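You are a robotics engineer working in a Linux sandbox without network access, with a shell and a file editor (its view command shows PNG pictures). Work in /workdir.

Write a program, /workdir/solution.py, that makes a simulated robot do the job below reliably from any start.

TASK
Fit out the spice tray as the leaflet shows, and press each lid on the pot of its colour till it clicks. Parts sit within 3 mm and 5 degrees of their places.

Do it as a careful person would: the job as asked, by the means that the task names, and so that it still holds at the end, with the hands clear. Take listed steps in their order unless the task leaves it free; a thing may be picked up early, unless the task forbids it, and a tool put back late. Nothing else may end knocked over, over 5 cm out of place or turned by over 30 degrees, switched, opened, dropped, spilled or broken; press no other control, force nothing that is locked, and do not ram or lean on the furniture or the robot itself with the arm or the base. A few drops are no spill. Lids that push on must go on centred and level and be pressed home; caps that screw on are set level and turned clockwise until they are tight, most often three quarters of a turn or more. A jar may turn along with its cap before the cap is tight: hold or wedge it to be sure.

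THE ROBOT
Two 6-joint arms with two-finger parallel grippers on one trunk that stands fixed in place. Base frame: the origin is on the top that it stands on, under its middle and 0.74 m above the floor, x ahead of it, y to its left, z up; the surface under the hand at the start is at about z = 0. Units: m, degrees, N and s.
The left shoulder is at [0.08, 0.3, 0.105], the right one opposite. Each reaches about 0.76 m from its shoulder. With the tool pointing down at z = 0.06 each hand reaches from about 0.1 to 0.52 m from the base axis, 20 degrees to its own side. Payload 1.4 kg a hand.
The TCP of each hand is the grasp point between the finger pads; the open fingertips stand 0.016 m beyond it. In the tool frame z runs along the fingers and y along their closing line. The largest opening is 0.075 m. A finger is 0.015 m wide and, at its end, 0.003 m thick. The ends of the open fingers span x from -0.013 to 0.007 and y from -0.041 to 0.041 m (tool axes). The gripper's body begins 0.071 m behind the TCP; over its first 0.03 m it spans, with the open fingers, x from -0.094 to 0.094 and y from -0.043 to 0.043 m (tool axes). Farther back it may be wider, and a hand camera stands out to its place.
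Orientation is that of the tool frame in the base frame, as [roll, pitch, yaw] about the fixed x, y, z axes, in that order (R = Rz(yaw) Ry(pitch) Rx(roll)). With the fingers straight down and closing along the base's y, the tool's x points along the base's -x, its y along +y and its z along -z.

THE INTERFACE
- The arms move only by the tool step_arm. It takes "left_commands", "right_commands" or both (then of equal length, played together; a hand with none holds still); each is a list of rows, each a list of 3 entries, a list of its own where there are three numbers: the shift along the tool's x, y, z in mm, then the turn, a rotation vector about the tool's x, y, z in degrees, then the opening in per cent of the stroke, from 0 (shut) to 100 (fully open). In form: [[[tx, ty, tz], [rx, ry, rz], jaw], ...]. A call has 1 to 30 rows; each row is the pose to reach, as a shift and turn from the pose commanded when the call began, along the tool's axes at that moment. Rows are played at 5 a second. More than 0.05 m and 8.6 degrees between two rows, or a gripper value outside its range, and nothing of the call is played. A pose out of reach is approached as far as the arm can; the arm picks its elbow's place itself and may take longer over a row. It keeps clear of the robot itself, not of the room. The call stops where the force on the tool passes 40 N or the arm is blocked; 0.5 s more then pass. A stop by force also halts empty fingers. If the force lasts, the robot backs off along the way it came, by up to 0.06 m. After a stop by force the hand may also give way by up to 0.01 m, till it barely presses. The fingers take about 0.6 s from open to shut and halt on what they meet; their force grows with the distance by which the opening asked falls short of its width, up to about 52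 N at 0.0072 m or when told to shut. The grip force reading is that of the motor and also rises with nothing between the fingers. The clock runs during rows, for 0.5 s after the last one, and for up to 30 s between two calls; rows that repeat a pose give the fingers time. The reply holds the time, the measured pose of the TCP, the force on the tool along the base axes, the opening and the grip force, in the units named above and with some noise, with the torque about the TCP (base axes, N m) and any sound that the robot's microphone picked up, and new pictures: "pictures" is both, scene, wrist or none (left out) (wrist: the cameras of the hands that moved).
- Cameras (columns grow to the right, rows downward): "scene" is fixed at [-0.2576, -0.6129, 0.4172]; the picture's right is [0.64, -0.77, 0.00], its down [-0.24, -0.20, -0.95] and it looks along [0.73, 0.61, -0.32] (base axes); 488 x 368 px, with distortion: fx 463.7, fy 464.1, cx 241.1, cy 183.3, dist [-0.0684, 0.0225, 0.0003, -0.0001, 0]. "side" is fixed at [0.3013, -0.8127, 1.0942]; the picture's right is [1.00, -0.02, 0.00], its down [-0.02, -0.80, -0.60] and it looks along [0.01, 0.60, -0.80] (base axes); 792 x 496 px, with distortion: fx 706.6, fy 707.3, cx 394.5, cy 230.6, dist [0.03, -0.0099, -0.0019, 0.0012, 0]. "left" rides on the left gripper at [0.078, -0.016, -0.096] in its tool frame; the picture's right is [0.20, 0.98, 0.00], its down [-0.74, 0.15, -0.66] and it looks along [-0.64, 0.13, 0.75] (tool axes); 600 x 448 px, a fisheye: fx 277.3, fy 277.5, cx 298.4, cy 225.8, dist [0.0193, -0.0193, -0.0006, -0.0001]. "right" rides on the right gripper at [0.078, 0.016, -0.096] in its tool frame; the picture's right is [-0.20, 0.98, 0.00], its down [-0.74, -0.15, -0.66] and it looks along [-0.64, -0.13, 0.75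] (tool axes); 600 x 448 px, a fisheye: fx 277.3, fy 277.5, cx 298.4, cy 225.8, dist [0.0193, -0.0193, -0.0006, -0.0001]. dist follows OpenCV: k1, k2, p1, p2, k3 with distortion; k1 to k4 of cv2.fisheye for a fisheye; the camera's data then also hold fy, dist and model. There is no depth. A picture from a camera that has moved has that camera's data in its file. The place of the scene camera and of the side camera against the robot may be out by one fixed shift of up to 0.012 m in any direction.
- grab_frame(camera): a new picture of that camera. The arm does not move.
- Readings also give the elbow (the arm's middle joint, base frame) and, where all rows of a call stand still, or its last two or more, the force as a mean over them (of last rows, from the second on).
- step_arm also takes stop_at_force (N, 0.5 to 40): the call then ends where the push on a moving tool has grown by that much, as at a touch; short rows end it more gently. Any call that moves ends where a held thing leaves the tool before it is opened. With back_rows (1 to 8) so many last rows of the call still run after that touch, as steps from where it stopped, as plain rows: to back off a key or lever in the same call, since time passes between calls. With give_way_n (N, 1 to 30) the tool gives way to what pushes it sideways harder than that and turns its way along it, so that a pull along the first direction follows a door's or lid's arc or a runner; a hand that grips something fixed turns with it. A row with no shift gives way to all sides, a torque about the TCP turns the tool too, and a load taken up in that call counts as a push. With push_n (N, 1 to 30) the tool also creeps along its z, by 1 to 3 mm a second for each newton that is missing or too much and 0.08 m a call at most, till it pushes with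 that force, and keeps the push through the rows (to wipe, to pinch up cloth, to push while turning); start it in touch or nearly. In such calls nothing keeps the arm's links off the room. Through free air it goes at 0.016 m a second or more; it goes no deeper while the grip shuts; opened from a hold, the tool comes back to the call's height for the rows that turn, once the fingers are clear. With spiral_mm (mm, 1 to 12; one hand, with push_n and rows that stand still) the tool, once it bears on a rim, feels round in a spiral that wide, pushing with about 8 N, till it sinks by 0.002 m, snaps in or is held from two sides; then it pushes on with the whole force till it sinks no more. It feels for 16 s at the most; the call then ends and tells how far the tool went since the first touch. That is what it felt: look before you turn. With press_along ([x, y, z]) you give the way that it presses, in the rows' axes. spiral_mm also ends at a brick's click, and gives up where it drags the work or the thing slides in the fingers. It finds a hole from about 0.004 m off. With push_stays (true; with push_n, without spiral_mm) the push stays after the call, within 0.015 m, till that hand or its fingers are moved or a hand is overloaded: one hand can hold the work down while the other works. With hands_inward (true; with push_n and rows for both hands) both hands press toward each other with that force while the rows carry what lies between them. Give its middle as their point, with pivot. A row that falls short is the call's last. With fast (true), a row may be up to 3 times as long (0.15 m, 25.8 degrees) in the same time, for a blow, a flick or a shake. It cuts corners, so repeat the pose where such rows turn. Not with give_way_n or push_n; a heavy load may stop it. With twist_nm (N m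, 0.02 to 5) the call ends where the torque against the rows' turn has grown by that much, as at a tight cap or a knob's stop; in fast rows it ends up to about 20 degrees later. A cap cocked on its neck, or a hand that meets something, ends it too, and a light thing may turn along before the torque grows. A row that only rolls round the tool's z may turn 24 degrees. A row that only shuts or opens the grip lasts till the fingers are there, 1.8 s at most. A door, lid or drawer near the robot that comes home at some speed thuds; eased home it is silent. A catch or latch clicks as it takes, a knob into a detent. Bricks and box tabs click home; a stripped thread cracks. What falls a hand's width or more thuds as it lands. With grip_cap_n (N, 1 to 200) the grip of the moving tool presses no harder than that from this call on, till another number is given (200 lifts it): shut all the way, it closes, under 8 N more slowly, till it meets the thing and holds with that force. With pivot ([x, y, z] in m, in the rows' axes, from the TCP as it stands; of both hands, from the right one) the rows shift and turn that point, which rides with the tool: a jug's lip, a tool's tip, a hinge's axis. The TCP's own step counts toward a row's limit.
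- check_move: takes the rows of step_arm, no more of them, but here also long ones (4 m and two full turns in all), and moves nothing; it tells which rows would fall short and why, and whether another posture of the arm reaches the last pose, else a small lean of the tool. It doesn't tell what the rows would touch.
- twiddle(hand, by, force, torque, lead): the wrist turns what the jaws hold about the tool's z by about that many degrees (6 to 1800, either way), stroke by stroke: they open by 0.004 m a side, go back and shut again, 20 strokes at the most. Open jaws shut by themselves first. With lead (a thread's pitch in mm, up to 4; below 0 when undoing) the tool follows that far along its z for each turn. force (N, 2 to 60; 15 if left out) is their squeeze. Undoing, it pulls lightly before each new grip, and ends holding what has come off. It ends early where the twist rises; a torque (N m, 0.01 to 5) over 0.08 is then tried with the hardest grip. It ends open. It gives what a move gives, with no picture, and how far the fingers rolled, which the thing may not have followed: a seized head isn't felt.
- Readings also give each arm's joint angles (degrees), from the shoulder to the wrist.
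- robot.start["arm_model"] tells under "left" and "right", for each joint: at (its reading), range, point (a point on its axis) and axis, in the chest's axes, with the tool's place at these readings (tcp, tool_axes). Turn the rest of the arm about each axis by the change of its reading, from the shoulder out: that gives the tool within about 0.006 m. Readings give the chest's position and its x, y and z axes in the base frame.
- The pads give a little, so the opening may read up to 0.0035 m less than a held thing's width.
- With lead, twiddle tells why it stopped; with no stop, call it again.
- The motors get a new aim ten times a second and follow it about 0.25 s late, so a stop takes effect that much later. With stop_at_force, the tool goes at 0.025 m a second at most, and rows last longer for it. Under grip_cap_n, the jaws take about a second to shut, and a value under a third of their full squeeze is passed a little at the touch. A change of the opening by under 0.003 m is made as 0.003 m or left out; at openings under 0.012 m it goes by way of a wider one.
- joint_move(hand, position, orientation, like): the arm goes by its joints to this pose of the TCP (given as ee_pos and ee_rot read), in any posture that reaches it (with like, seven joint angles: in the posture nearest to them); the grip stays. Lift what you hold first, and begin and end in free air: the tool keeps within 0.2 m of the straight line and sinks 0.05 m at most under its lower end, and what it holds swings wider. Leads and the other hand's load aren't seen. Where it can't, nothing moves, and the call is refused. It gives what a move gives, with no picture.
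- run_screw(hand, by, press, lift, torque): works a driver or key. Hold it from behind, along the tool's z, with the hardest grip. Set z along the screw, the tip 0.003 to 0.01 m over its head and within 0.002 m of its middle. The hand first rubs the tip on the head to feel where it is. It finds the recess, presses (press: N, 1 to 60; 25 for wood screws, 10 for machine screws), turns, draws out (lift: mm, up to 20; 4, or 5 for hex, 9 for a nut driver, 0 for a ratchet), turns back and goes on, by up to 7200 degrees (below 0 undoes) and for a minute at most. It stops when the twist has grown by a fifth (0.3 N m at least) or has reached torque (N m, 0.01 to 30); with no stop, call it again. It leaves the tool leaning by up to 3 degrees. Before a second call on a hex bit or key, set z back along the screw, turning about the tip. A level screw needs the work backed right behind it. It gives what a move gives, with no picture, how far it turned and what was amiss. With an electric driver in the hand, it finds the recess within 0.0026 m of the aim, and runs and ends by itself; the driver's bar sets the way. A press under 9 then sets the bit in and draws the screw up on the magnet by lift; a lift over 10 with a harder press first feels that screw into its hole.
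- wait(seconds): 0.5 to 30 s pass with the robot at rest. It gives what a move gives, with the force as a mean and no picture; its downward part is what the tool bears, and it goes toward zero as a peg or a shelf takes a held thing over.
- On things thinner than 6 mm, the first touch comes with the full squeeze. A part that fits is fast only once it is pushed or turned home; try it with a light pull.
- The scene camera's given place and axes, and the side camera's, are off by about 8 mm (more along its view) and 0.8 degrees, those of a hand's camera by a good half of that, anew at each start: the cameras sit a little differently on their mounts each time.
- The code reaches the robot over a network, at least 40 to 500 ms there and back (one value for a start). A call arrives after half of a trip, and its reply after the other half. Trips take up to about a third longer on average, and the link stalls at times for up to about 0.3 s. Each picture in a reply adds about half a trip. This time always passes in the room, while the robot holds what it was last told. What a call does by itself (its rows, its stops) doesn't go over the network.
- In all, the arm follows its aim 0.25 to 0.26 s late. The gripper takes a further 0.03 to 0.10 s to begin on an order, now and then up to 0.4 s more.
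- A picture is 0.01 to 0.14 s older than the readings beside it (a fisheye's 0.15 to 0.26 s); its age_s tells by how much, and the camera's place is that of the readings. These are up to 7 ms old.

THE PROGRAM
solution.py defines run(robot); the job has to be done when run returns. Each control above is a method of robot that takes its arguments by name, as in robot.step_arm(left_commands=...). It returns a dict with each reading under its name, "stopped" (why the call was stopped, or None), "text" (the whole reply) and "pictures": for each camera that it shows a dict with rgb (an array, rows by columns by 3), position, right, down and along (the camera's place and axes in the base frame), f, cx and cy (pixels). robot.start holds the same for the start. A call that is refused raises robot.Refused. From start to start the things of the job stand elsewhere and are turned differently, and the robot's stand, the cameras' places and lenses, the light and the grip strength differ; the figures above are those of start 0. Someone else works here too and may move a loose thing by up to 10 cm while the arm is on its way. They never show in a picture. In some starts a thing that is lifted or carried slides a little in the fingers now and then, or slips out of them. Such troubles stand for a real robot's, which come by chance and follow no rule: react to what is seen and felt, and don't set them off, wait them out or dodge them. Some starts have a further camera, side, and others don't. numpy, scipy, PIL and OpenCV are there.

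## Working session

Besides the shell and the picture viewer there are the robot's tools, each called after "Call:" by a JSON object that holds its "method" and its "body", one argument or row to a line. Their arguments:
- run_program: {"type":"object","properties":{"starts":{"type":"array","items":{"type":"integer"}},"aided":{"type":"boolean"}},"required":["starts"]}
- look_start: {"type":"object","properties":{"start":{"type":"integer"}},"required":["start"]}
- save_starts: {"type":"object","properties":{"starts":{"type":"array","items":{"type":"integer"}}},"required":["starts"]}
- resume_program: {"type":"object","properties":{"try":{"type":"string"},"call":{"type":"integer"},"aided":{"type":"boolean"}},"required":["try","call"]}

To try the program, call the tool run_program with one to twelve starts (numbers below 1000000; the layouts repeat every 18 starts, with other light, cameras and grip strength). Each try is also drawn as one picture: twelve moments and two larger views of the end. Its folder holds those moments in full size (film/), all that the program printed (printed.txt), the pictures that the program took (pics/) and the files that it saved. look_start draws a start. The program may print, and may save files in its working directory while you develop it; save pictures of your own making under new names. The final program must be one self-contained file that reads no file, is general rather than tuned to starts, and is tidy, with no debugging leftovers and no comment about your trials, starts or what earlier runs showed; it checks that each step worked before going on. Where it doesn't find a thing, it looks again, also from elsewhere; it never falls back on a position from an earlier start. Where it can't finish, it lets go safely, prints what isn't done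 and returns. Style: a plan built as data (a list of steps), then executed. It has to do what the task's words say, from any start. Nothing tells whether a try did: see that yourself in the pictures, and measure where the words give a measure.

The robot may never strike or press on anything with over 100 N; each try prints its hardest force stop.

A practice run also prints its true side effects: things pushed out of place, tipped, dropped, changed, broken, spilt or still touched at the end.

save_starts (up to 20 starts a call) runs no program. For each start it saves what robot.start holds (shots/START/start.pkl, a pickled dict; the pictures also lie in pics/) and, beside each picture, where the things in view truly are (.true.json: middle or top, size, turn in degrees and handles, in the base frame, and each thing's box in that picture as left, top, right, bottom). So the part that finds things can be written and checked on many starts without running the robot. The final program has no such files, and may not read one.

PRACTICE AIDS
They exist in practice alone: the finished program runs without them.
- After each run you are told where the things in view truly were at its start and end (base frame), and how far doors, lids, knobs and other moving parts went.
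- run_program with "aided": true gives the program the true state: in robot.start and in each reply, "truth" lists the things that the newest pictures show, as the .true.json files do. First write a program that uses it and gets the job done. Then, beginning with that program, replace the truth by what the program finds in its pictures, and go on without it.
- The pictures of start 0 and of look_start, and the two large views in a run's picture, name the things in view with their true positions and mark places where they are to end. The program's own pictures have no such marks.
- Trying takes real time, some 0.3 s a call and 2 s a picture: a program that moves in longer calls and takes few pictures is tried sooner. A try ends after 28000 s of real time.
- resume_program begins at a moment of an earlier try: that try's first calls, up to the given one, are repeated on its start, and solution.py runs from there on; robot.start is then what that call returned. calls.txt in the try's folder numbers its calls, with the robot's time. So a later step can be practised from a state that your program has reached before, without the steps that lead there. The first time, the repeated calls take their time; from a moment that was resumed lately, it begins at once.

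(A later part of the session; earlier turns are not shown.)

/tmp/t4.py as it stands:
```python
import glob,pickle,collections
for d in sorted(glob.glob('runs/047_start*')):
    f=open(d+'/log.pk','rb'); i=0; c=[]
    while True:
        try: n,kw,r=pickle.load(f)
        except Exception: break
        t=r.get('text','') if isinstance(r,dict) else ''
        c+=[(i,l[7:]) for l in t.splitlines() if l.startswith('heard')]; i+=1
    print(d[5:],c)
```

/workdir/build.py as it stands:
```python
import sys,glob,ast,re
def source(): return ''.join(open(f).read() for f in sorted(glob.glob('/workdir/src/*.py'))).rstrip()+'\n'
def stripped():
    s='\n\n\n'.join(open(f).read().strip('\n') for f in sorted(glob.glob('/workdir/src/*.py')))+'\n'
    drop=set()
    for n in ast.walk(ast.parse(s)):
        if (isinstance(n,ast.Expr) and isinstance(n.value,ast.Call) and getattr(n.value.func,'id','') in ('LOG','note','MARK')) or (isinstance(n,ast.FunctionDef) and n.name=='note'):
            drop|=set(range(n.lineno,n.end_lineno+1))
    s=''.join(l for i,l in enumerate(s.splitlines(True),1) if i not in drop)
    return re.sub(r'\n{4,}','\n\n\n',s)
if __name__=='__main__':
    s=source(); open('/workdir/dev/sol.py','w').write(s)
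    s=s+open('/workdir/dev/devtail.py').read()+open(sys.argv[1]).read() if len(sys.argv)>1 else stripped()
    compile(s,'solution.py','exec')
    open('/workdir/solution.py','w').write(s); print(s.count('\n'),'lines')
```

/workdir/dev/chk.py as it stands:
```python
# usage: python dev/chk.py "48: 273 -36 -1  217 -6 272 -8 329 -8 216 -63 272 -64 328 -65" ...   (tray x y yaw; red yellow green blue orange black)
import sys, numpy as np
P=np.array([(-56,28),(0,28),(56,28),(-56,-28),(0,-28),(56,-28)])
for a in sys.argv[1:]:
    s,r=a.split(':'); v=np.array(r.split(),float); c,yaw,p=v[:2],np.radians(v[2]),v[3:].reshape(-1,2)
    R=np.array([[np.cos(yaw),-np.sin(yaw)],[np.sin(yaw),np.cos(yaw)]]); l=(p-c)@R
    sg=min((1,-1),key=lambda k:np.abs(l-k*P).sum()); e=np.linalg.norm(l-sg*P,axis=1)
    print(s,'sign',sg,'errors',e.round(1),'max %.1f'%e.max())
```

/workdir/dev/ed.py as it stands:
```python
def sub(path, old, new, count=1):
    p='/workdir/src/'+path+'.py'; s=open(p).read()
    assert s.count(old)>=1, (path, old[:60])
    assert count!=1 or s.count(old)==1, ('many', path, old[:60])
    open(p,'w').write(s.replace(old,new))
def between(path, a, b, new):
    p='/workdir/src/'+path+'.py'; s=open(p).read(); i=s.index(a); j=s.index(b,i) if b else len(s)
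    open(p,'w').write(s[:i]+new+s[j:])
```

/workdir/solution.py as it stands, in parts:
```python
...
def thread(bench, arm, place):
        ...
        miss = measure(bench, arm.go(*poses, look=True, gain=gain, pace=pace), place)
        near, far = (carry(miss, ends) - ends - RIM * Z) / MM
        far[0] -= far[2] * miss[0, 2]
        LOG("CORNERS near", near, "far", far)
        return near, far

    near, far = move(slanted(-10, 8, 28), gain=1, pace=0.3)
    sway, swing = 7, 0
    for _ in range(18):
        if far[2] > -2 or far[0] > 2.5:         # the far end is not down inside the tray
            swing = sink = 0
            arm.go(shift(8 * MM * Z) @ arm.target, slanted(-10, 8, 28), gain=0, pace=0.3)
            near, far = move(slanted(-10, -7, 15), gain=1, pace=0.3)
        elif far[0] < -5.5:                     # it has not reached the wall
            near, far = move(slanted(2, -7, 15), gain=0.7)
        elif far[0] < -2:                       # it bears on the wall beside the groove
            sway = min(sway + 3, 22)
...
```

```bash
cd /workdir && python dev/chk.py "138: 273 -35 0 217 -6 273 -6 329 -7 217 -61 273 -62 329 -63" "140: 358 -96 -89 384 -38 385 -95 386 -151 327 -40 330 -96 332 -151" "141: 331 -37 -89 360 19 359 -36 360 -92 302 20 304 -37 304 -93" "142: 358 -109 7 298 -88 354 -83 410 -74 306 -142 363 -136 416 -130" "144: 350 -39 -89 377 17 378 -38 378 -96 321 17 321 -40 322 -95" "145: 417 -4 -14 370 36 424 22 478 8 356 -17 410 -31 464 -45" "146: 343 -50 -96 376 2 371 -52 364 -108 322 10 315 -46 309 -103" "148: 343 -35 -93 373 20 370 -35 368 -93 319 23 315 -33 312 -89"; sed -i 's/046_/047_/' /tmp/st.py /tmp/t4.py; python /tmp/st.py | tail -20; python /tmp/t4.py; for s in 140 142; do echo == $s; grep -n "checkpoint\|SETBACK\|detour\|shove\|handover"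 runs/047_start$s/dev.txt | cut -c1-90 | tr '\n' ';'; echo; done
```

```text
138 sign 1 errors [1. 1. 0. 2. 1. 0.] max 2.0
140 sign 1 errors [1.8 1.1 1.1 2.1 0.5 1.8] max 2.1
141 sign 1 errors [2.  0.5 0.5 1.5 1.1 0.5] max 2.0
142 sign 1 errors [1.  1.9 0.4 1.6 1.8 1. ] max 1.9
144 sign 1 errors [0.5 0.5 1.8 0.5 1.1 1.1] max 1.8
145 sign 1 errors [0.9 1.2 1.6 0.6 0.3 0.6] max 1.6
146 sign 1 errors [1.  0.9 1.2 1.7 1.1 0.4] max 1.7
148 sign 1 errors [1.  1.8 0.6 1.2 0.5 0.5] max 1.8
54 first try 48
047_start140 black r [-0.3 -0.2] 0.84 True leaps 1 / 3 [[0.4, -0.6, 0.9, -4.4]]
047_start142 red l [-0.1  0.1] 0.95 False leaps 0 / 4 [[-1.8, 0.5, 4.2, -0.3]]
047_start142 orange l [-0.2  0.1] 0.85 False leaps 0 / 5 [[-1.0, 0.1, 4.4, -0.2]]
047_start142 orange l [-0.  -0.2] 0.83 False leaps 0 / 4 [[-3.3, 0.6, 4.4, 0.4]]
047_start142 orange l [ 0.  -0.1] 0.86 False leaps 0 / 4 [[-2.9, 1.4, 4.8, -0.1]]
047_start142 orange l [0. 0.] 0.83 False leaps 0 / 4 [[-0.6, -0.3, 4.5, -0.1]]
047_start142 orange l [ 0.1 -0.3] 0.89 False leaps 0 / 4 [[-1.1, 0.8, 4.9, -0.6]]
047_start146 orange l [0.2 0.2] 0.88 True leaps 1 / 3 [[0.2, -0.4, 2.3, -5.7]]
[[-2.218 -1.006 -0.118 -4.478]
 [-1.73  -0.73   0.17  -1.9  ]
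 [-0.6   -0.     0.85  -0.1  ]
 [ 0.2    0.8    1.72   0.33 ]
 [ 0.406  0.912  2.306  0.818]]
[0.5824 0.662  0.7675 0.89  ]
047_start138 [(265, 'snap'), (293, 'snap'), (350, 'snap'), (380, 'snap'), (421, 'snap'), (460, 'snap')]
047_start140 [(365, 'snap'), (395, 'snap'), (417, 'snap'), (446, 'snap'), (503, 'snap'), (565, 'snap')]
047_start141 [(275, 'snap'), (298, 'snap'), (333, 'snap'), (361, 'snap'), (384, 'snap'), (404, 'snap')]
047_start142 [(297, 'snap'), (317, 'snap'), (357, 'snap'), (416, 'snap'), (502, 'snap'), (542, 'snap')]
047_start144 [(295, 'snap'), (325, 'snap'), (357, 'snap'), (379, 'snap'), (414, 'snap'), (442, 'snap')]
047_start145 [(314, 'snap'), (368, 'snap'), (400, 'snap'), (437, 'snap'), (470, 'snap'), (495, 'snap')]
047_start146 [(273, 'snap'), (301, 'snap'), (324, 'snap'), (365, 'snap'), (387, 'snap'), (435, 'snap')]
047_start148 [(305, 'snap'), (335, 'snap'), (382, 'snap'), (423, 'snap'), (456, 'snap'), (477, 'snap')]
== 140
22:[18 t59] checkpoint s0;67:[55 t143] checkpoint s1;70:[56 t0] checkpoint s2;125:[98 t216] checkpoint s3;128:[99 t0] checkpoint s4;233:[158 t301] checkpoint s5;236:[159 t0] checkpoint s6;252:[179 t333] checkpoint s7;254:[181 t0] detour yellow pot ('right', np.float64(27.9), 0.044, 0.06);263:[198 t0] detour yellow pot ('left', np.float64(3.2), 0.044, 0.06);286:[231 t449] checkpoint s8;302:[249 t476] checkpoint s9;304:[251 t0] detour black pot ('right', np.float64(31.6), 0.044, 0.06);313:[266 t0] detour black pot ('right', np.float64(8.6), 0.044, 0.06);336:[297 t570] checkpoint s10;352:[315 t595] checkpoint s11;369:[338 t634] checkpoint s12;407:[380 t715] checkpoint s13;436:[400 t747] checkpoint s14;469:[427 t788] checkpoint s15;514:[471 t856] checkpoint s16;519:[475 t0] shove left 6.51478146248529 [257.   286.4   32.62] [-54.66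 -47.94   0.  ];565:[530 t953] checkpoint s17;568:[534 t959] SETBACK the blue lid is not where it was;598:[572 t1020] checkpoint s18;618:[591 t1050] checkpoint s19;622:[594 t1053] checkpoint s20;626:[597 t1056] checkpoint s21;658:[632 t1101] checkpoint s22;662:[635 t1105] checkpoint s23;666:[638 t1109] checkpoint s24;
== 142
22:[20 t62] checkpoint s0;107:[82 t237] checkpoint s1;110:[83 t0] checkpoint s2;150:[114 t290] checkpoint s3;153:[115 t0] checkpoint s4;199:[152 t368] checkpoint s5;202:[153 t0] checkpoint s6;218:[172 t403] checkpoint s7;234:[197 t438] checkpoint s8;250:[218 t469] checkpoint s9;266:[237 t497] checkpoint s10;282:[256 t525] checkpoint s11;298:[276 t557] checkpoint s12;330:[302 t603] checkpoint s13;363:[326 t644] checkpoint s14;425:[395 t748] checkpoint s15;458:[429 t808] checkpoint s16;564:[519 t951] checkpoint s17;609:[577 t1038] checkpoint s18;613:[581 t1046] checkpoint s19;657:[629 t1110] checkpoint s20;661:[632 t1115] checkpoint s21;665:[635 t1118] checkpoint s22;669:[638 t1121] checkpoint s23;693:[668 t1158] checkpoint s24;
```

View /workdir/runs/047_start142/film.png

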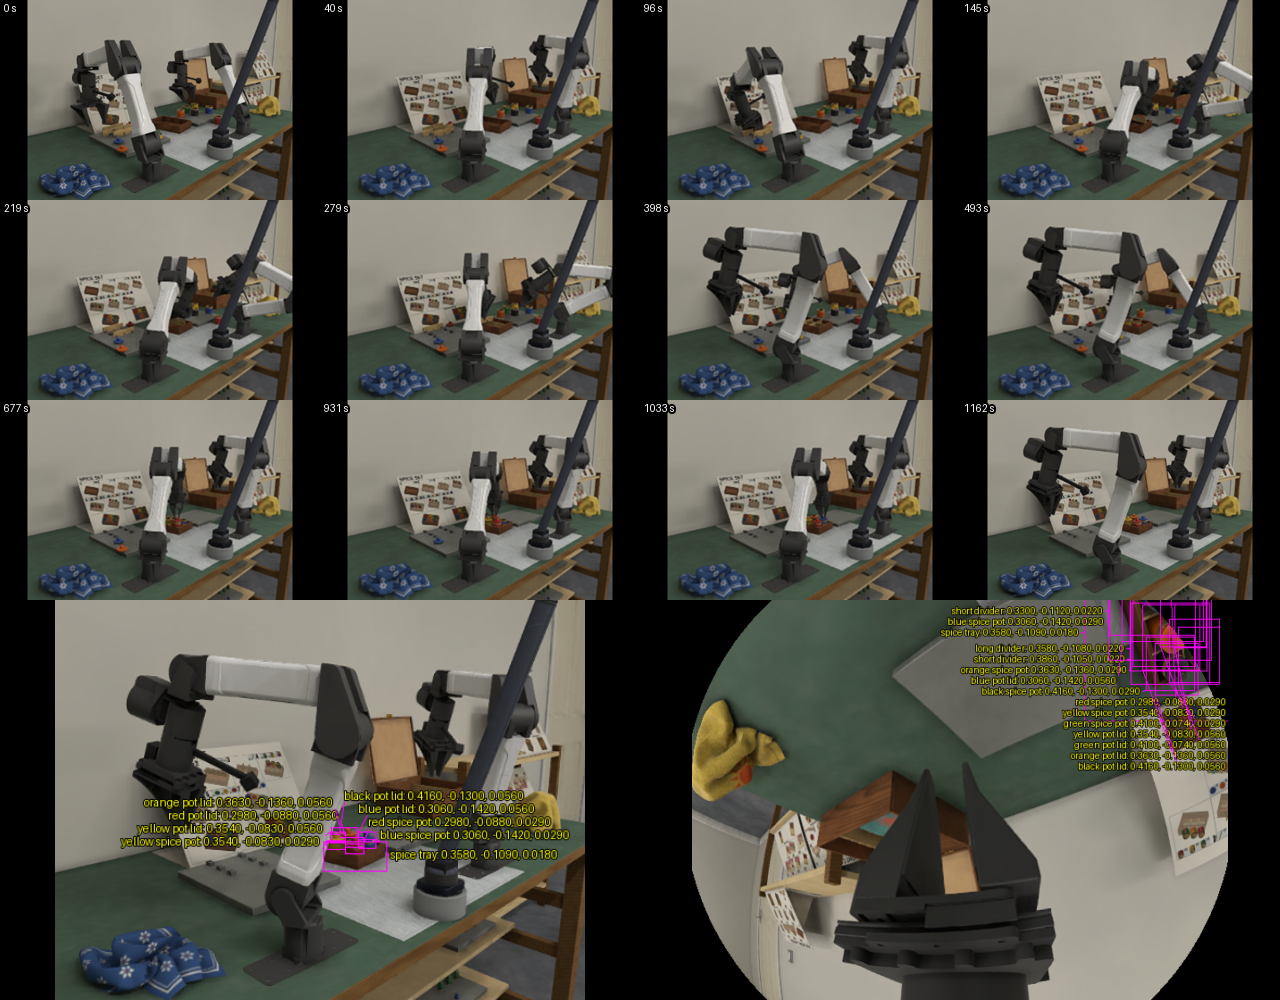

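```bash
cd /workdir && sed -n 459,565p runs/047_start142/dev.txt | grep -v "tray tray" | cut -c1-140; echo; sed -n 566,693p runs/047_start142/dev.txt | grep "MISS\|checkpoint\|press" | cut -c1-120
```

```text
[432 t0] plan orange lid ('left', np.float64(5.6))
[433 t814] confirm orange lid l moved [-0.2  0.7  4.9  0.1 -0.6 -0.1] z 19.2 tilt 0.9 [0.76 0.59]
[434 t815] confirm orange lid l moved [-0.8  0.4  0.6 -0.1 -0.  -0. ] z 19.8 tilt 0.8 [0.76 0.54]
[436 t818] grasp miss [0.59 0.01 0.86 0.03 0.05 0.05] width 0.0144 54.8
[437 t819] load orange lid l moved [-0.6  0.   0.2 -0.   0.2  0. ] z 53.1 tilt 1.0 [0.88 0.88]
[437 t819] put 1.749029448451098
[439 t824] load orange lid l moved [ 0. -0.  0.  0.  0. -0.] z 88.9 tilt 0.6 [0.82 0.82]
[439 t824] measure [ 0.47 -4.03 43.12  0.6  -0.    0.36] F [-0.8  0.3  0.2]
[441 t827] load orange lid l moved [ 0. -0.  0.  0. -0. -0.] z 76.9 tilt 0.5 [0.83 0.82]
[441 t827] measure [ 0.47 -2.25 30.61 -0.33 -0.22 -0.2 ] F [-0.5  0.3 -0.7]
[441 t827] placed orange pot l moved [-0.2  0.1  0.  -0.  -0.   0. ] z 9.3 tilt 0.2 [0.85]
[442 t830] load orange lid l moved [ 0. -0. -0.  0.  0. -0.] z 56.3 tilt 0.7 [0.86 0.86]
[442 t830] measure [-0.85  0.91 10.24 -0.06  1.04 -0.06] F [ 0.6 -1.5  0.5]
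[444 t833] load orange lid l moved [ 0.  0. -0.  0. -0. -0.] z 54.2 tilt 0.4 [0.83 0.88]
[444 t833] measure [-0.38  1.21  7.89 -0.03  0.09  0.  ] F [ 1.1 -0.5 -0.1]
[453 t842] load orange lid l moved [ 0.  0.  0.  0. -0. -0.] z 54.2 tilt 0.5 [0.8  0.87]
[453 t842] measure [ 0.05  0.68  7.82  0.31 -0.09  0.04] F [ 0.  -0.1  0.5]
[454 t844] press 2 [0.8 0.4 3.1] False [-0.9  -0.93 -3.8  -0.21 -0.02  0.06]
[455 t845] load orange lid l moved [ 0. -0. -0.  0.  0. -0.] z 50.1 tilt 0.5 [0.75 0.71]
[455 t845] measure [-0.95  0.12  4.39  0.22 -0.22  0.18] F [2.2 0.8 3.9]
[458 t850] load orange lid l moved [-0.   0.1  0.1  0.   0.8 -0. ] z 77.8 tilt 0.2 [0.88 0.88]
[458 t850] measure [-0.51 -2.39 31.94 -0.03  0.2  -0.42] F [-0.3  0.9 -0.3]
[458 t850] placed orange pot l moved [-0.  -0.2  0.  -0.  -0.   0. ] z 8.9 tilt 0.2 [0.83]
[459 t853] load orange lid l moved [ 0.  -0.1  0.  -0.  -0.   0. ] z 57.3 tilt 0.3 [0.88 0.88]
[459 t853] measure [ 0.15  0.23 11.    0.01  0.69 -0.02] F [ 0.8 -0.6 -0.1]
[461 t856] load orange lid l moved [ 0.  0.  0. -0. -0.  0.] z 54.7 tilt 0.3 [0.84 0.88]
[461 t856] measure [-0.63  0.25  8.34 -0.22  0.25 -0.01] F [ 0.3 -1.  -0.1]
[462 t858] press 2 [ 0.5 -0.2  2.2] False [ 0.46 -1.06 -5.14  0.16  0.49  0.1 ]
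[463 t860] load orange lid l moved [ 0. -0.  0. -0.  0.  0.] z 50.4 tilt 0.2 [0.71 0.7 ]
[463 t860] measure [-3.29  0.58  4.45 -0.22  0.45  0.03] F [-0.3 -0.8  3. ]
[466 t864] load orange lid l moved [ 0.  0.  0. -0. -0.  0.] z 79.6 tilt 0.8 [0.81 0.82]
[466 t864] measure [ 1.16 -0.89 33.69 -0.14 -0.57  0.11] F [-0.8  1.1 -1.1]
[466 t864] placed orange pot l moved [ 0.  -0.1  0.  -0.   0.  -0. ] z 8.9 tilt 0.2 [0.86]
[467 t868] load orange lid l moved [ 0.  0. -0. -0. -0.  0.] z 58.5 tilt 0.4 [0.88 0.88]
[467 t868] measure [-0.4  -1.71 12.24 -0.1   0.67 -0.15] F [ 0.6 -1.6  0.5]
[469 t870] load orange lid l moved [-0.  0.  0. -0. -0.  0.] z 54.3 tilt 0.2 [0.88 0.9 ]
[469 t870] measure [-0.44 -0.59  7.89 -0.09  0.29 -0.11] F [ 0.6 -0.7 -0.4]
[470 t873] press 2 [-2.4  3.   2.1] False [ 0.39 -1.17 -4.75 -0.17 -0.04  0.32]
[471 t874] load orange lid l moved [ 0. -0.  0. -0. -0.  0.] z 50.4 tilt 0.4 [0.81 0.84]
[471 t874] measure [-2.87  1.43  4.78  0.2  -0.07 -0.01] F [-0.8  1.3  2.2]
[474 t878] load orange lid l moved [ 0. -0. -0. -0. -0.  0.] z 79.0 tilt 0.6 [0.84 0.84]
[474 t878] measure [ 0.07  1.2  32.96  0.24 -0.38  0.1 ] F [ 0.   0.  -0.5]
[474 t878] placed orange pot l moved [ 0.  0.  0.  0. -0.  0.] z 9.1 tilt 0.3 [0.83]
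[475 t882] load orange lid l moved [ 0. -0.  0. -0.  0.  0.] z 57.9 tilt 0.4 [0.86 0.88]
[475 t882] measure [-1.17  1.03 11.48 -0.06  0.71 -0.11] F [ 0.9 -0.5 -1.1]
[478 t885] load orange lid l moved [ 0.  0.  0. -0.  0.  0.] z 53.9 tilt 0.3 [0.85 0.89]
[478 t885] measure [ 0.18 -0.08  7.48  0.06  0.15 -0.18] F [ 0.5 -0.7 -0.4]
[479 t888] press 2 [0.6 0.6 3. ] False [-0.78 -0.66 -3.6  -0.02 -0.1  -0.04]
[480 t889] load orange lid l moved [-0.  0.  0. -0. -0.  0.] z 49.9 tilt 0.5 [0.75 0.71]
[480 t889] measure [-0.59 -0.31  4.46 -0.04 -0.11  0.16] F [ 0.9 -0.6  3.1]
[483 t893] load orange lid l moved [ 0.2  0.  -0.2  0.   0.8 -0. ] z 79.5 tilt 0.3 [0.89 0.89]
[483 t893] measure [-1.23 -4.43 33.51 -0.13  0.44 -0.37] F [-1.1  0.8 -0.1]
[483 t893] placed orange pot l moved [ 0.1 -0.3  0.  -0.  -0.   0. ] z 9.0 tilt 0.2 [0.89]
[484 t897] load orange lid l moved [ 0. -0. -0. -0. -0.  0.] z 56.4 tilt 0.6 [0.89 0.87]
[484 t897] measure [ 0.22  0.37 10.73 -0.    0.95 -0.07] F [ 0.3 -1.7  0.2]
[487 t900] load orange lid l moved [-0. -0. -0. -0.  0.  0.] z 53.7 tilt 0.3 [0.86 0.81]
[487 t900] measure [-0.35  0.55  7.47 -0.01  0.14 -0.07] F [ 0.2 -0.6 -0.3]
[488 t903] press 2 [-0.1  0.7  2.1] False [-1.94  0.32 -4.41 -0.07 -0.56 -0.05]
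[489 t904] load orange lid l moved [ 0.  0. -0. -0. -0.  0.] z 50.5 tilt 0.9 [0.79 0.81]
[489 t904] measure [-1.09  0.75  4.89  0.01 -0.65  0.16] F [-0.5 -0.2  3. ]
[492 t908] load orange lid l moved [ 0. -0. -0. -0.  0.  0.] z 79.9 tilt 1.0 [0.9  0.89]
[492 t908] measure [ 1.11 -0.11 33.67 -0.07 -0.78  0.02] F [-0.5  0.1 -1.4]
[492 t908] placed orange pot l moved [ 0.   0.1  0.  -0.   0.  -0. ] z 9.3 tilt 0.3 [0.85]
[493 t912] load orange lid l moved [-0.  0.  0. -0.  0.  0.] z 55.2 tilt 1.0 [0.89 0.9 ]
[493 t912] measure [-0.54  2.31  8.76  0.16  1.29  0.14] F [ 1.4 -0.7  0.6]
[499 t918] load orange lid l moved [ 0. -0. -0. -0.  0.  0.] z 55.3 tilt 0.3 [0.9 0.9]
[499 t918] measure [ 0.49 -0.2   8.87 -0.    0.01 -0.08] F [-1.1  0.7  0. ]
[500 t920] press 2 [-0.4  0.8  1.9] False [ 1.57 -0.02 -1.04 -0.03  0.39  0.04]
[501 t922] load orange lid l moved [ 0. -0.  0. -0.  0.  0.] z 46.5 tilt 0.1 [0.79 0.83]
[501 t922] measure [-1.68 -0.05  0.51 -0.07  0.43  0.01] F [-0.2  0.8  1.9]
[502 t927] press 21 [-0.2  1.4 21. ] True [11.52  1.18  3.34 -0.14  2.39 -0.02]
[503 t931] press 2 [-0.3  0.7  1.6] False [ 3.01  0.83 -0.15  0.01  0.6  -0.22]
[504 t932] placed orange lid l moved [-0.7  0.5 -0.   0.   0.  -0. ] z 45.7 tilt 0.3 [0.88]
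[504 t932] MISS orange lid [-0.09 -2.28  0.  ] [0.  1.3 1.5]
[514 t943] press 2 [-0.5 -0.3  1.2] False [ 0.43  0.78 -0.15  0.    0.01 -0.  ]
[515 t945] placed orange lid l moved [-0.  0. -0. -0.  0. -0.] z 45.7 tilt 0.3 [0.84]
[515 t945] MISS orange lid [-0.06  0.5   0.  ] [-0.4  0.4  1.6]
[519 t951] checkpoint s17
[521 t0] plan blue lid ('left', np.float64(5.8))

[540 t984] press 2 [-0.1  0.3  3.3] False [ 0.92  0.33 -0.42  0.21 -0.11  0.21]
[542 t991] press 21 [-0.4  0.  21. ] True [10.07  0.34  3.86  0.34  2.19  0.42]
[543 t996] press 2 [-0.8  0.7  0.6] False [ 2.22 -0.15  0.93  0.45  0.09  0.3 ]
[544 t997] MISS blue lid [2.9  3.74 0.  ] [-0.5 -0.1  1.4]
[551 t1005] press 2 [-0.5  0.2  2. ] False [ 0.9  -0.35 -0.41 -0.32  0.38  0.07]
[552 t1006] MISS blue lid [0.45 1.44 0.  ] [-0.2 -0.6  1.6]
[560 t1015] press 2 [0.6 0.6 3. ] False [ 1.16 -0.26 -1.06 -0.09  0.29 -0.01]
[561 t1016] MISS blue lid [-1.22  1.12  0.  ] [ 1.3 -0.6  2.4]
[564 t1021] press 2 [ 0.3 -0.1  0.4] False [ 1.71 -0.4  -1.34 -0.11  0.5  -0.17]
[565 t1022] MISS blue lid [-1.28  1.53  0.  ] [-0.2 -1.1  0.6]
[573 t1032] press 2 [ 1.  -0.8  1.9] False [ 0.89  0.73 -0.55  0.3   0.21 -0.17]
[574 t1033] MISS blue lid [-0.81  0.74  0.  ] [-0.7  0.7  2.1]
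[577 t1038] checkpoint s18
[581 t1046] MISS green lid [-0.11 -0.64  0.  ] [-1.  -0.1  0.1]
[581 t1046] checkpoint s19
[584 t1050] MISS yellow lid [-1.93 -0.5   0.  ] [0.7 0.2 0.3]
[589 t1059] press 2 [-0.8  0.9  4. ] False [-0.55  0.09 -0.52 -0.16 -0.15 -0.21]
[590 t1060] MISS yellow lid [-2.07  0.3   0.  ] [-0.1  0.3  2.6]
[594 t1065] press 2 [0.7 0.1 3.2] False [-1.24 -0.03 -0.02  0.19 -0.19  0.  ]
[595 t1066] MISS yellow lid [0.34 1.11 0.  ] [0.3 0.1 2.5]
[603 t1075] press 2 [0.3 0.9 1.6] False [-1.12  0.77 -0.35 -0.22 -0.38 -0.1 ]
[604 t1076] MISS yellow lid [-0.2   0.82  0.  ] [ 2.  -0.5  0.8]
[607 t1081] MISS yellow lid [-0.67  1.88  0.  ] [ 0.1 -0.1 -1.6]
[611 t1089] press 2 [0.2 0.3 2.5] False [0.53 0.29 0.89 0.11 0.16 0.07]
[612 t1090] MISS yellow lid [-0.74  2.4   0.  ] [ 1.2 -0.4  1.9]
[616 t1095] press 2 [-0.4  0.8  3.7] False [-0.1  -0.31 -0.1  -0.12 -0.07 -0.1 ]
[617 t1096] MISS yellow lid [-0.19  1.13  0.  ] [0.2 1.2 2.7]
[625 t1104] press 2 [-0.7 -0.5  1.1] False [-0.09  0.25  0.01  0.18 -0.19  0.11]
[626 t1106] MISS yellow lid [ 0.43 -0.85  0.  ] [0.6 1.2 1.7]
[629 t1110] MISS yellow lid [-0.48 -1.4   0.  ] [ 0.6  1.2 -1.1]
[629 t1110] checkpoint s20
[632 t1115] MISS red lid [-0.97 -0.01  0.  ] [ 0.2 -0.1  0.4]
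[632 t1115] checkpoint s21
[635 t1118] MISS black lid [-0.33 -0.46  0.  ] [-0.8  0.2 -0.5]
[635 t1118] checkpoint s22
[638 t1121] MISS orange lid [ 1.03 -0.21  0.  ] [ 0.6 -0.3  0.6]
[638 t1121] checkpoint s23
[641 t1124] MISS blue lid [-0.92  2.51  0.  ] [ 0.6  0.7 -0.3]
[646 t1133] press 2 [-0.1  0.8 -0.6] False [ 1.2   0.37  0.54 -0.05  0.16  0.01]
[647 t1135] MISS blue lid [-1.17  3.54  0.  ] [0.3 0.  1.3]
[657 t1145] press 2 [ 0.4 -0.2  4.2] False [-1.19  0.25  0.35  0.11  0.03 -0.2 ]
[658 t1146] MISS blue lid [ 1.11 -0.26  0.  ] [ 0.1 -0.3  2.9]
[664 t1153] press 2 [ 0.1 -0.5  1.8] False [-0.26  0.98 -0.2   0.2  -0.29 -0.3 ]
[665 t1154] MISS blue lid [0.01 0.85 0.  ] [1.4 0.6 1.8]
[668 t1158] MISS blue lid [0.05 1.11 0.  ] [ 0.5  0.8 -0.4]
[668 t1158] checkpoint s24
```

```bash
cd /workdir && sed -n 126,232p runs/047_start140/dev.txt | grep "CORNERS\|plan\|press\|SETB" | cut -c1-140; echo; sed -n 23,107p runs/047_start142/dev.txt | grep "CORNERS\|plan\|press\|SETB\|find" | cut -c1-140
```

```text
[102 t0] plan short divider ('left', np.float64(2.9))
[113 t0] CORNERS near [-12.18  -1.09  32.42] far [-16.28  -1.25  10.53]
[116 t0] CORNERS near [-8.09  1.49 16.08] far [-9.09  1.13 -5.83]
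[118 t0] CORNERS near [ 1.95  0.3  19.48] far [ 0.3  -0.18 -1.78]
[121 t0] CORNERS near [-7.26  0.86 19.39] far [-8.9   1.29 -1.55]
[124 t0] CORNERS near [-6.41 -0.85 19.06] far [-7.99 -0.39 -1.53]
[127 t0] CORNERS near [-8.94 -1.09 15.44] far [-9.84 -1.41 -5.94]
[129 t0] CORNERS near [-2.09 -1.31 20.14] far [-3.86 -2.43 -2.41]
[131 t0] CORNERS near [ 1.9   1.03 19.49] far [ 0.28  0.01 -3.72]
[133 t0] CORNERS near [-0.26  1.2   3.41] far [  0.16  -0.1  -10.51]
[135 t0] CORNERS near [-0.37  0.03 -0.96] far [  0.19   0.07 -11.44]
[137 t0] CORNERS near [-0.47 -0.95  0.09] far [  0.03   0.36 -10.82]
[139 t0] CORNERS near [-0.29 -0.25 -0.44] far [  0.16  -0.49 -10.13]
[141 t0] CORNERS near [-0.4   1.1  -2.36] far [  0.16  -0.84 -11.84]
[143 t0] CORNERS near [-0.56  0.18 -2.34] far [  0.    -0.49 -11.58]
[145 t0] CORNERS near [-0.73  0.02 -1.58] far [ -0.12   0.28 -11.93]
[147 t0] CORNERS near [-0.48 -0.18 -1.07] far [  0.09   0.5  -11.46]
[149 t0] CORNERS near [-0.47 -0.09 -1.34] far [  0.09   0.53 -11.43]
[151 t0] CORNERS near [-0.67 -0.08 -3.09] far [  0.01   0.14 -12.87]
[153 t296] press 2 [-1.5  2.   0.4] False [ 0.02  0.48 -0.58  0.34  0.31  0.09]

[23 t0] plan long divider ('left', np.float64(4.5))
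[36 t0] CORNERS near [-7.82  0.2  21.9 ] far [-9.17 -0.35  4.49]
[40 t0] CORNERS near [-8.27 -0.36 13.44] far [-8.54 -0.93 -9.69]
[43 t0] CORNERS near [-2.12 -1.56 19.19] far [-3.15 -0.57 -4.47]
[46 t0] CORNERS near [ 1.7   1.43 18.07] far [ 0.81 -0.29 -5.52]
[49 t0] CORNERS near [ 1.35 -0.22 13.9 ] far [ 0.79  0.3  -1.52]
[53 t0] CORNERS near [-7.62  0.1  12.1 ] far [-7.79 -0.27 -9.42]
[56 t0] CORNERS near [-3.28 -1.92 12.48] far [ -3.4   -1.33 -10.84]
[59 t0] CORNERS near [-3.33  3.69 15.29] far [-3.77  5.51 -9.45]
[63 t0] CORNERS near [-1.48 -6.99 15.63] far [-2.27  0.34 -5.87]
[66 t0] CORNERS near [-0.57 -7.21 14.36] far [-1.2   0.52 -7.45]
[68 t0] CORNERS near [ 0.11 -0.25  3.19] far [  0.5    0.15 -12.06]
[70 t0] CORNERS near [-0.06 -0.7   0.41] far [  0.38  -0.11 -12.42]
[72 t0] CORNERS near [-0.17  0.72 -1.25] far [  0.33  -0.54 -13.2 ]
[74 t0] CORNERS near [-0.22 -0.06 -2.57] far [  0.28  -0.42 -13.31]
[76 t227] press 2 [-0.1 -0.4  3.5] False [ 0.26 -0.75  0.52  0.43 -0.17  0.19]
```

```bash
cd /workdir && python - <<'E'
import sys; sys.path.insert(0,'dev')
from ed import *
sub('i_skills','for _ in range(18):','for _ in range(24):')
E
python build.py && python dev/lint.py 108; python -m py_compile solution.py && grep -n -i "open(\|LOG\|note(\|MARK\|truth\|start [0-9]\|trial\|earlier\|debug\|pickle\|import" solution.py; sed -n 1,200p solution.py
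```

```text
2274 lines
unused top: set()
unused methods/attrs: set() set()
unused in edges {'eye'}
2274 lines
8:from dataclasses import dataclass, replace
9:from operator import itemgetter
11:import cv2
12:import numpy as np
13:from scipy.optimize import least_squares
14:from scipy.spatial.transform import Rotation
540:                  shade=cv2.morphologyEx(value, cv2.MORPH_OPEN, np.ones((5, 5))) / (around + 1e-6))
833:        trial, _ = fit([views[attempt % len(views)]], thing,
836:        rival = trial, merit_of(views, masks, thing, trial, others)
976:    marks = np.linspace(0, rows[-1], int(rows[-1]) + 2)[1:]
978:            for i in np.interp(marks, rows, np.arange(len(route)))]
"""Fit out the spice tray: dividers, pots and lids, in the order of the leaflet.

The hands' cameras find every part by fitting solid models to the pictures.  Each
camera is calibrated against its own fingertips and each arm against the tray, and
the last centimetres of every move are steered by what the camera shows.
Lengths are in metres and angles in radians unless a name or a comment says otherwise.
"""
from dataclasses import dataclass, replace
from operator import itemgetter

import cv2
import numpy as np
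from scipy.optimize import least_squares
from scipy.spatial.transform import Rotation

MM = 1e-3
DEG = np.pi / 180
X, Y, Z = np.eye(3)
score_of = itemgetter(1)


class Setback(Exception):
    """A step did not work out; it may be tried again."""


# ---------------------------------------------------------------- poses
# A pose is a 4 x 4 matrix.  All helpers also take stacks of them.

def norm(v):
    return np.linalg.norm(v, axis=-1)


def unit(v):
    return v / (norm(v)[..., None] + 1e-12)


def dot(a, b):
    return (a * b).sum(-1)


def square_to(vector, axis):
    """The part of a vector that is square to an axis."""
    return vector - axis * dot(vector, axis)[..., None]


def shift(offset):
    offset = np.asarray(offset, float)
    pose = np.zeros(offset.shape[:-1] + (4, 4)) + np.eye(4)
    pose[..., :3, 3] = offset
    return pose


def turn(axis, angle, centre=(0, 0, 0)):
    """The turn by an angle about the line through a centre."""
    vector = np.asarray(axis) * np.asarray(angle, float)[..., None]
    pose = np.zeros(vector.shape[:-1] + (4, 4)) + np.eye(4)
    matrices = Rotation.from_rotvec(vector.reshape(-1, 3)).as_matrix()
    pose[..., :3, :3] = matrices.reshape(vector.shape + (3,))
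    return shift(centre) @ pose @ shift(-np.asarray(centre))


def inverse(pose):
    return np.linalg.inv(pose)


def origin(pose):
    return pose[..., :3, 3]


def rotate(pose, vector):
    return (pose[..., :3, :3] @ np.asarray(vector, float)[..., None])[..., 0]


def carry(pose, points):
    """Points (n x 3) of a pose's frame, in the outer frame."""
    return points @ np.swapaxes(pose[..., :3, :3], -1, -2) + origin(pose)[..., None, :]


def frame(axes, position):
    pose = shift(position)
    pose[:3, :3] = Rotation.from_matrix(axes).as_matrix()
    return pose


def from_step(step):
    """The pose for a shift and a rotation vector, six numbers in all."""
    return shift(step[:3]) @ turn(step[3:], 1.0)


def to_step(pose):
    return np.r_[origin(pose), Rotation.from_matrix(pose[:3, :3]).as_rotvec()]


def blend(start, end, share):
    """The pose a share of the straight way from start to end."""
    return start @ from_step(share * to_step(inverse(start) @ end))


def distance_between(a, b):
    """How far apart two poses put points that lie a finger's length round their origins."""
    points = 40 * MM * np.r_[np.eye(3), -np.eye(3)]
    return norm(carry(a, points) - carry(b, points)).max(-1)


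def angle_about(axis, a, b):
    return np.arctan2(dot(axis, np.cross(a, b)), dot(a, b) - dot(a, axis) * dot(b, axis))


def tilt_of(pose):
    return np.arccos(np.clip(pose[..., 2, 2], -1, 1))


def heading(vector):
    return np.arctan2(vector[..., 1], vector[..., 0])


def upright(pose):
    """A pose with the same origin and heading, and no tilt."""
    return shift(origin(pose)) @ turn(Z, heading(pose[:3, 0]))


def grid(*axes):
    """All combinations of the given values, as one flat array for each argument."""
    return [a.ravel() for a in np.meshgrid(*axes, indexing="ij")]


def along(corners, count=6):
    """Points on the lines from each corner to the next."""
    return np.concatenate(np.linspace(corners[:-1], corners[1:], count))


FINGERS_DOWN = turn(Y, np.pi)


# ---------------------------------------------------------------- kinematics

class Chain:
    """Closed-form kinematics of an arm: a swivel, three parallel hinges and a wrist."""

    def __init__(self, start, side):
        model = start["arm_model"][side]
        chest = frame(np.array(start["chest axes"]).T, start["chest position"])
        used = [i for i, (low, high) in enumerate(model["range"]) if high > low]
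        self.rest = np.radians(model["at"])[used]
        self.range = np.radians(model["range"])[used]
        points = carry(chest, np.array(model["point"])[used])
        axes = unit(rotate(chest, np.array(model["axis"])[used]))
        self.tool = chest @ frame(np.array(model["tool_axes"]).T, model["tcp"])
        # The model's figures are rounded: square them up, so that the closed form is exact.
        hinge = unit(square_to(axes[1], axes[0]))
        bend = unit(square_to(axes[4], hinge))
        self.axes = np.array([axes[0], hinge, hinge, hinge, bend, unit(square_to(axes[5], bend))])
        points[4:] = points[4] + bend * dot(points[5] - points[4], bend)
        self.points = points[0] + square_to(points - points[0], hinge)
        self.base, self.wrist = self.points[0] * [1, 1, 0], self.points[4]
        straight = self.rest[2] - angle_about(self.axes[1], *np.diff(self.points[1:4], axis=0))
        self.range[2, 0] = max(self.range[2, 0], straight + 18 * DEG)

    def link(self, joints, count):
        """How the part of the arm behind so many joints has moved from its rest."""
        pose = np.eye(4)
        for i in range(count):
            pose = pose @ turn(self.axes[i], joints[..., i] - self.rest[i], self.points[i])
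        return pose

    def forward(self, joints):
        return self.link(joints, 6) @ self.tool

    def solve(self, pose):
        """The joint angles for a pose; beyond reach, the elbow's are out of range."""
        swivel, hinge, _, _, bend, roll = self.axes
        shoulder, elbow, cuff = self.points[1:4]
        motion = pose @ inverse(self.tool)
        wrist = rotate(motion, self.wrist) + origin(motion)
        first = angle_about(swivel, self.wrist - self.base, wrist - self.base)
        motion = turn(swivel, -first, self.base) @ motion
        wrist = rotate(motion, self.wrist) + origin(motion)
        pointing = rotate(motion, roll)
        fifth = (np.arcsin(np.clip(dot(pointing, hinge), -1, 1)) - np.arcsin(dot(roll, hinge))
                 ) * np.sign(dot(np.cross(bend, roll), hinge))
        pitch = angle_about(hinge, roll, pointing)
        sixth = angle_about(roll, rotate(inverse(motion), hinge), rotate(turn(bend, -fifth), hinge))
        span = wrist - rotate(turn(hinge, pitch), self.wrist - cuff) - shoulder
        upper, fore = elbow - shoulder, cuff - elbow
        cosine = (norm(span) ** 2 - norm(upper) ** 2 - norm(fore) ** 2) / (
            2 * norm(upper) * norm(fore))
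        third = np.arccos(np.clip(cosine, -1, 1)) - angle_about(hinge, upper, fore)
        second = angle_about(hinge, upper + rotate(turn(hinge, third), fore), span)
        fourth = pitch - second - third
        return self.rest + np.stack([first, second, third, fourth, fifth, sixth], -1)

    def margin(self, joints):
        """How far the nearest joint is from its end."""
        return np.minimum(joints - self.range[:, 0], self.range[:, 1] - joints).min(-1)


# ---------------------------------------------------------------- solids
# Solids are given in mm.  Each tells where rays hit it, where its edges and faces lie
# and how far points are from it.
```

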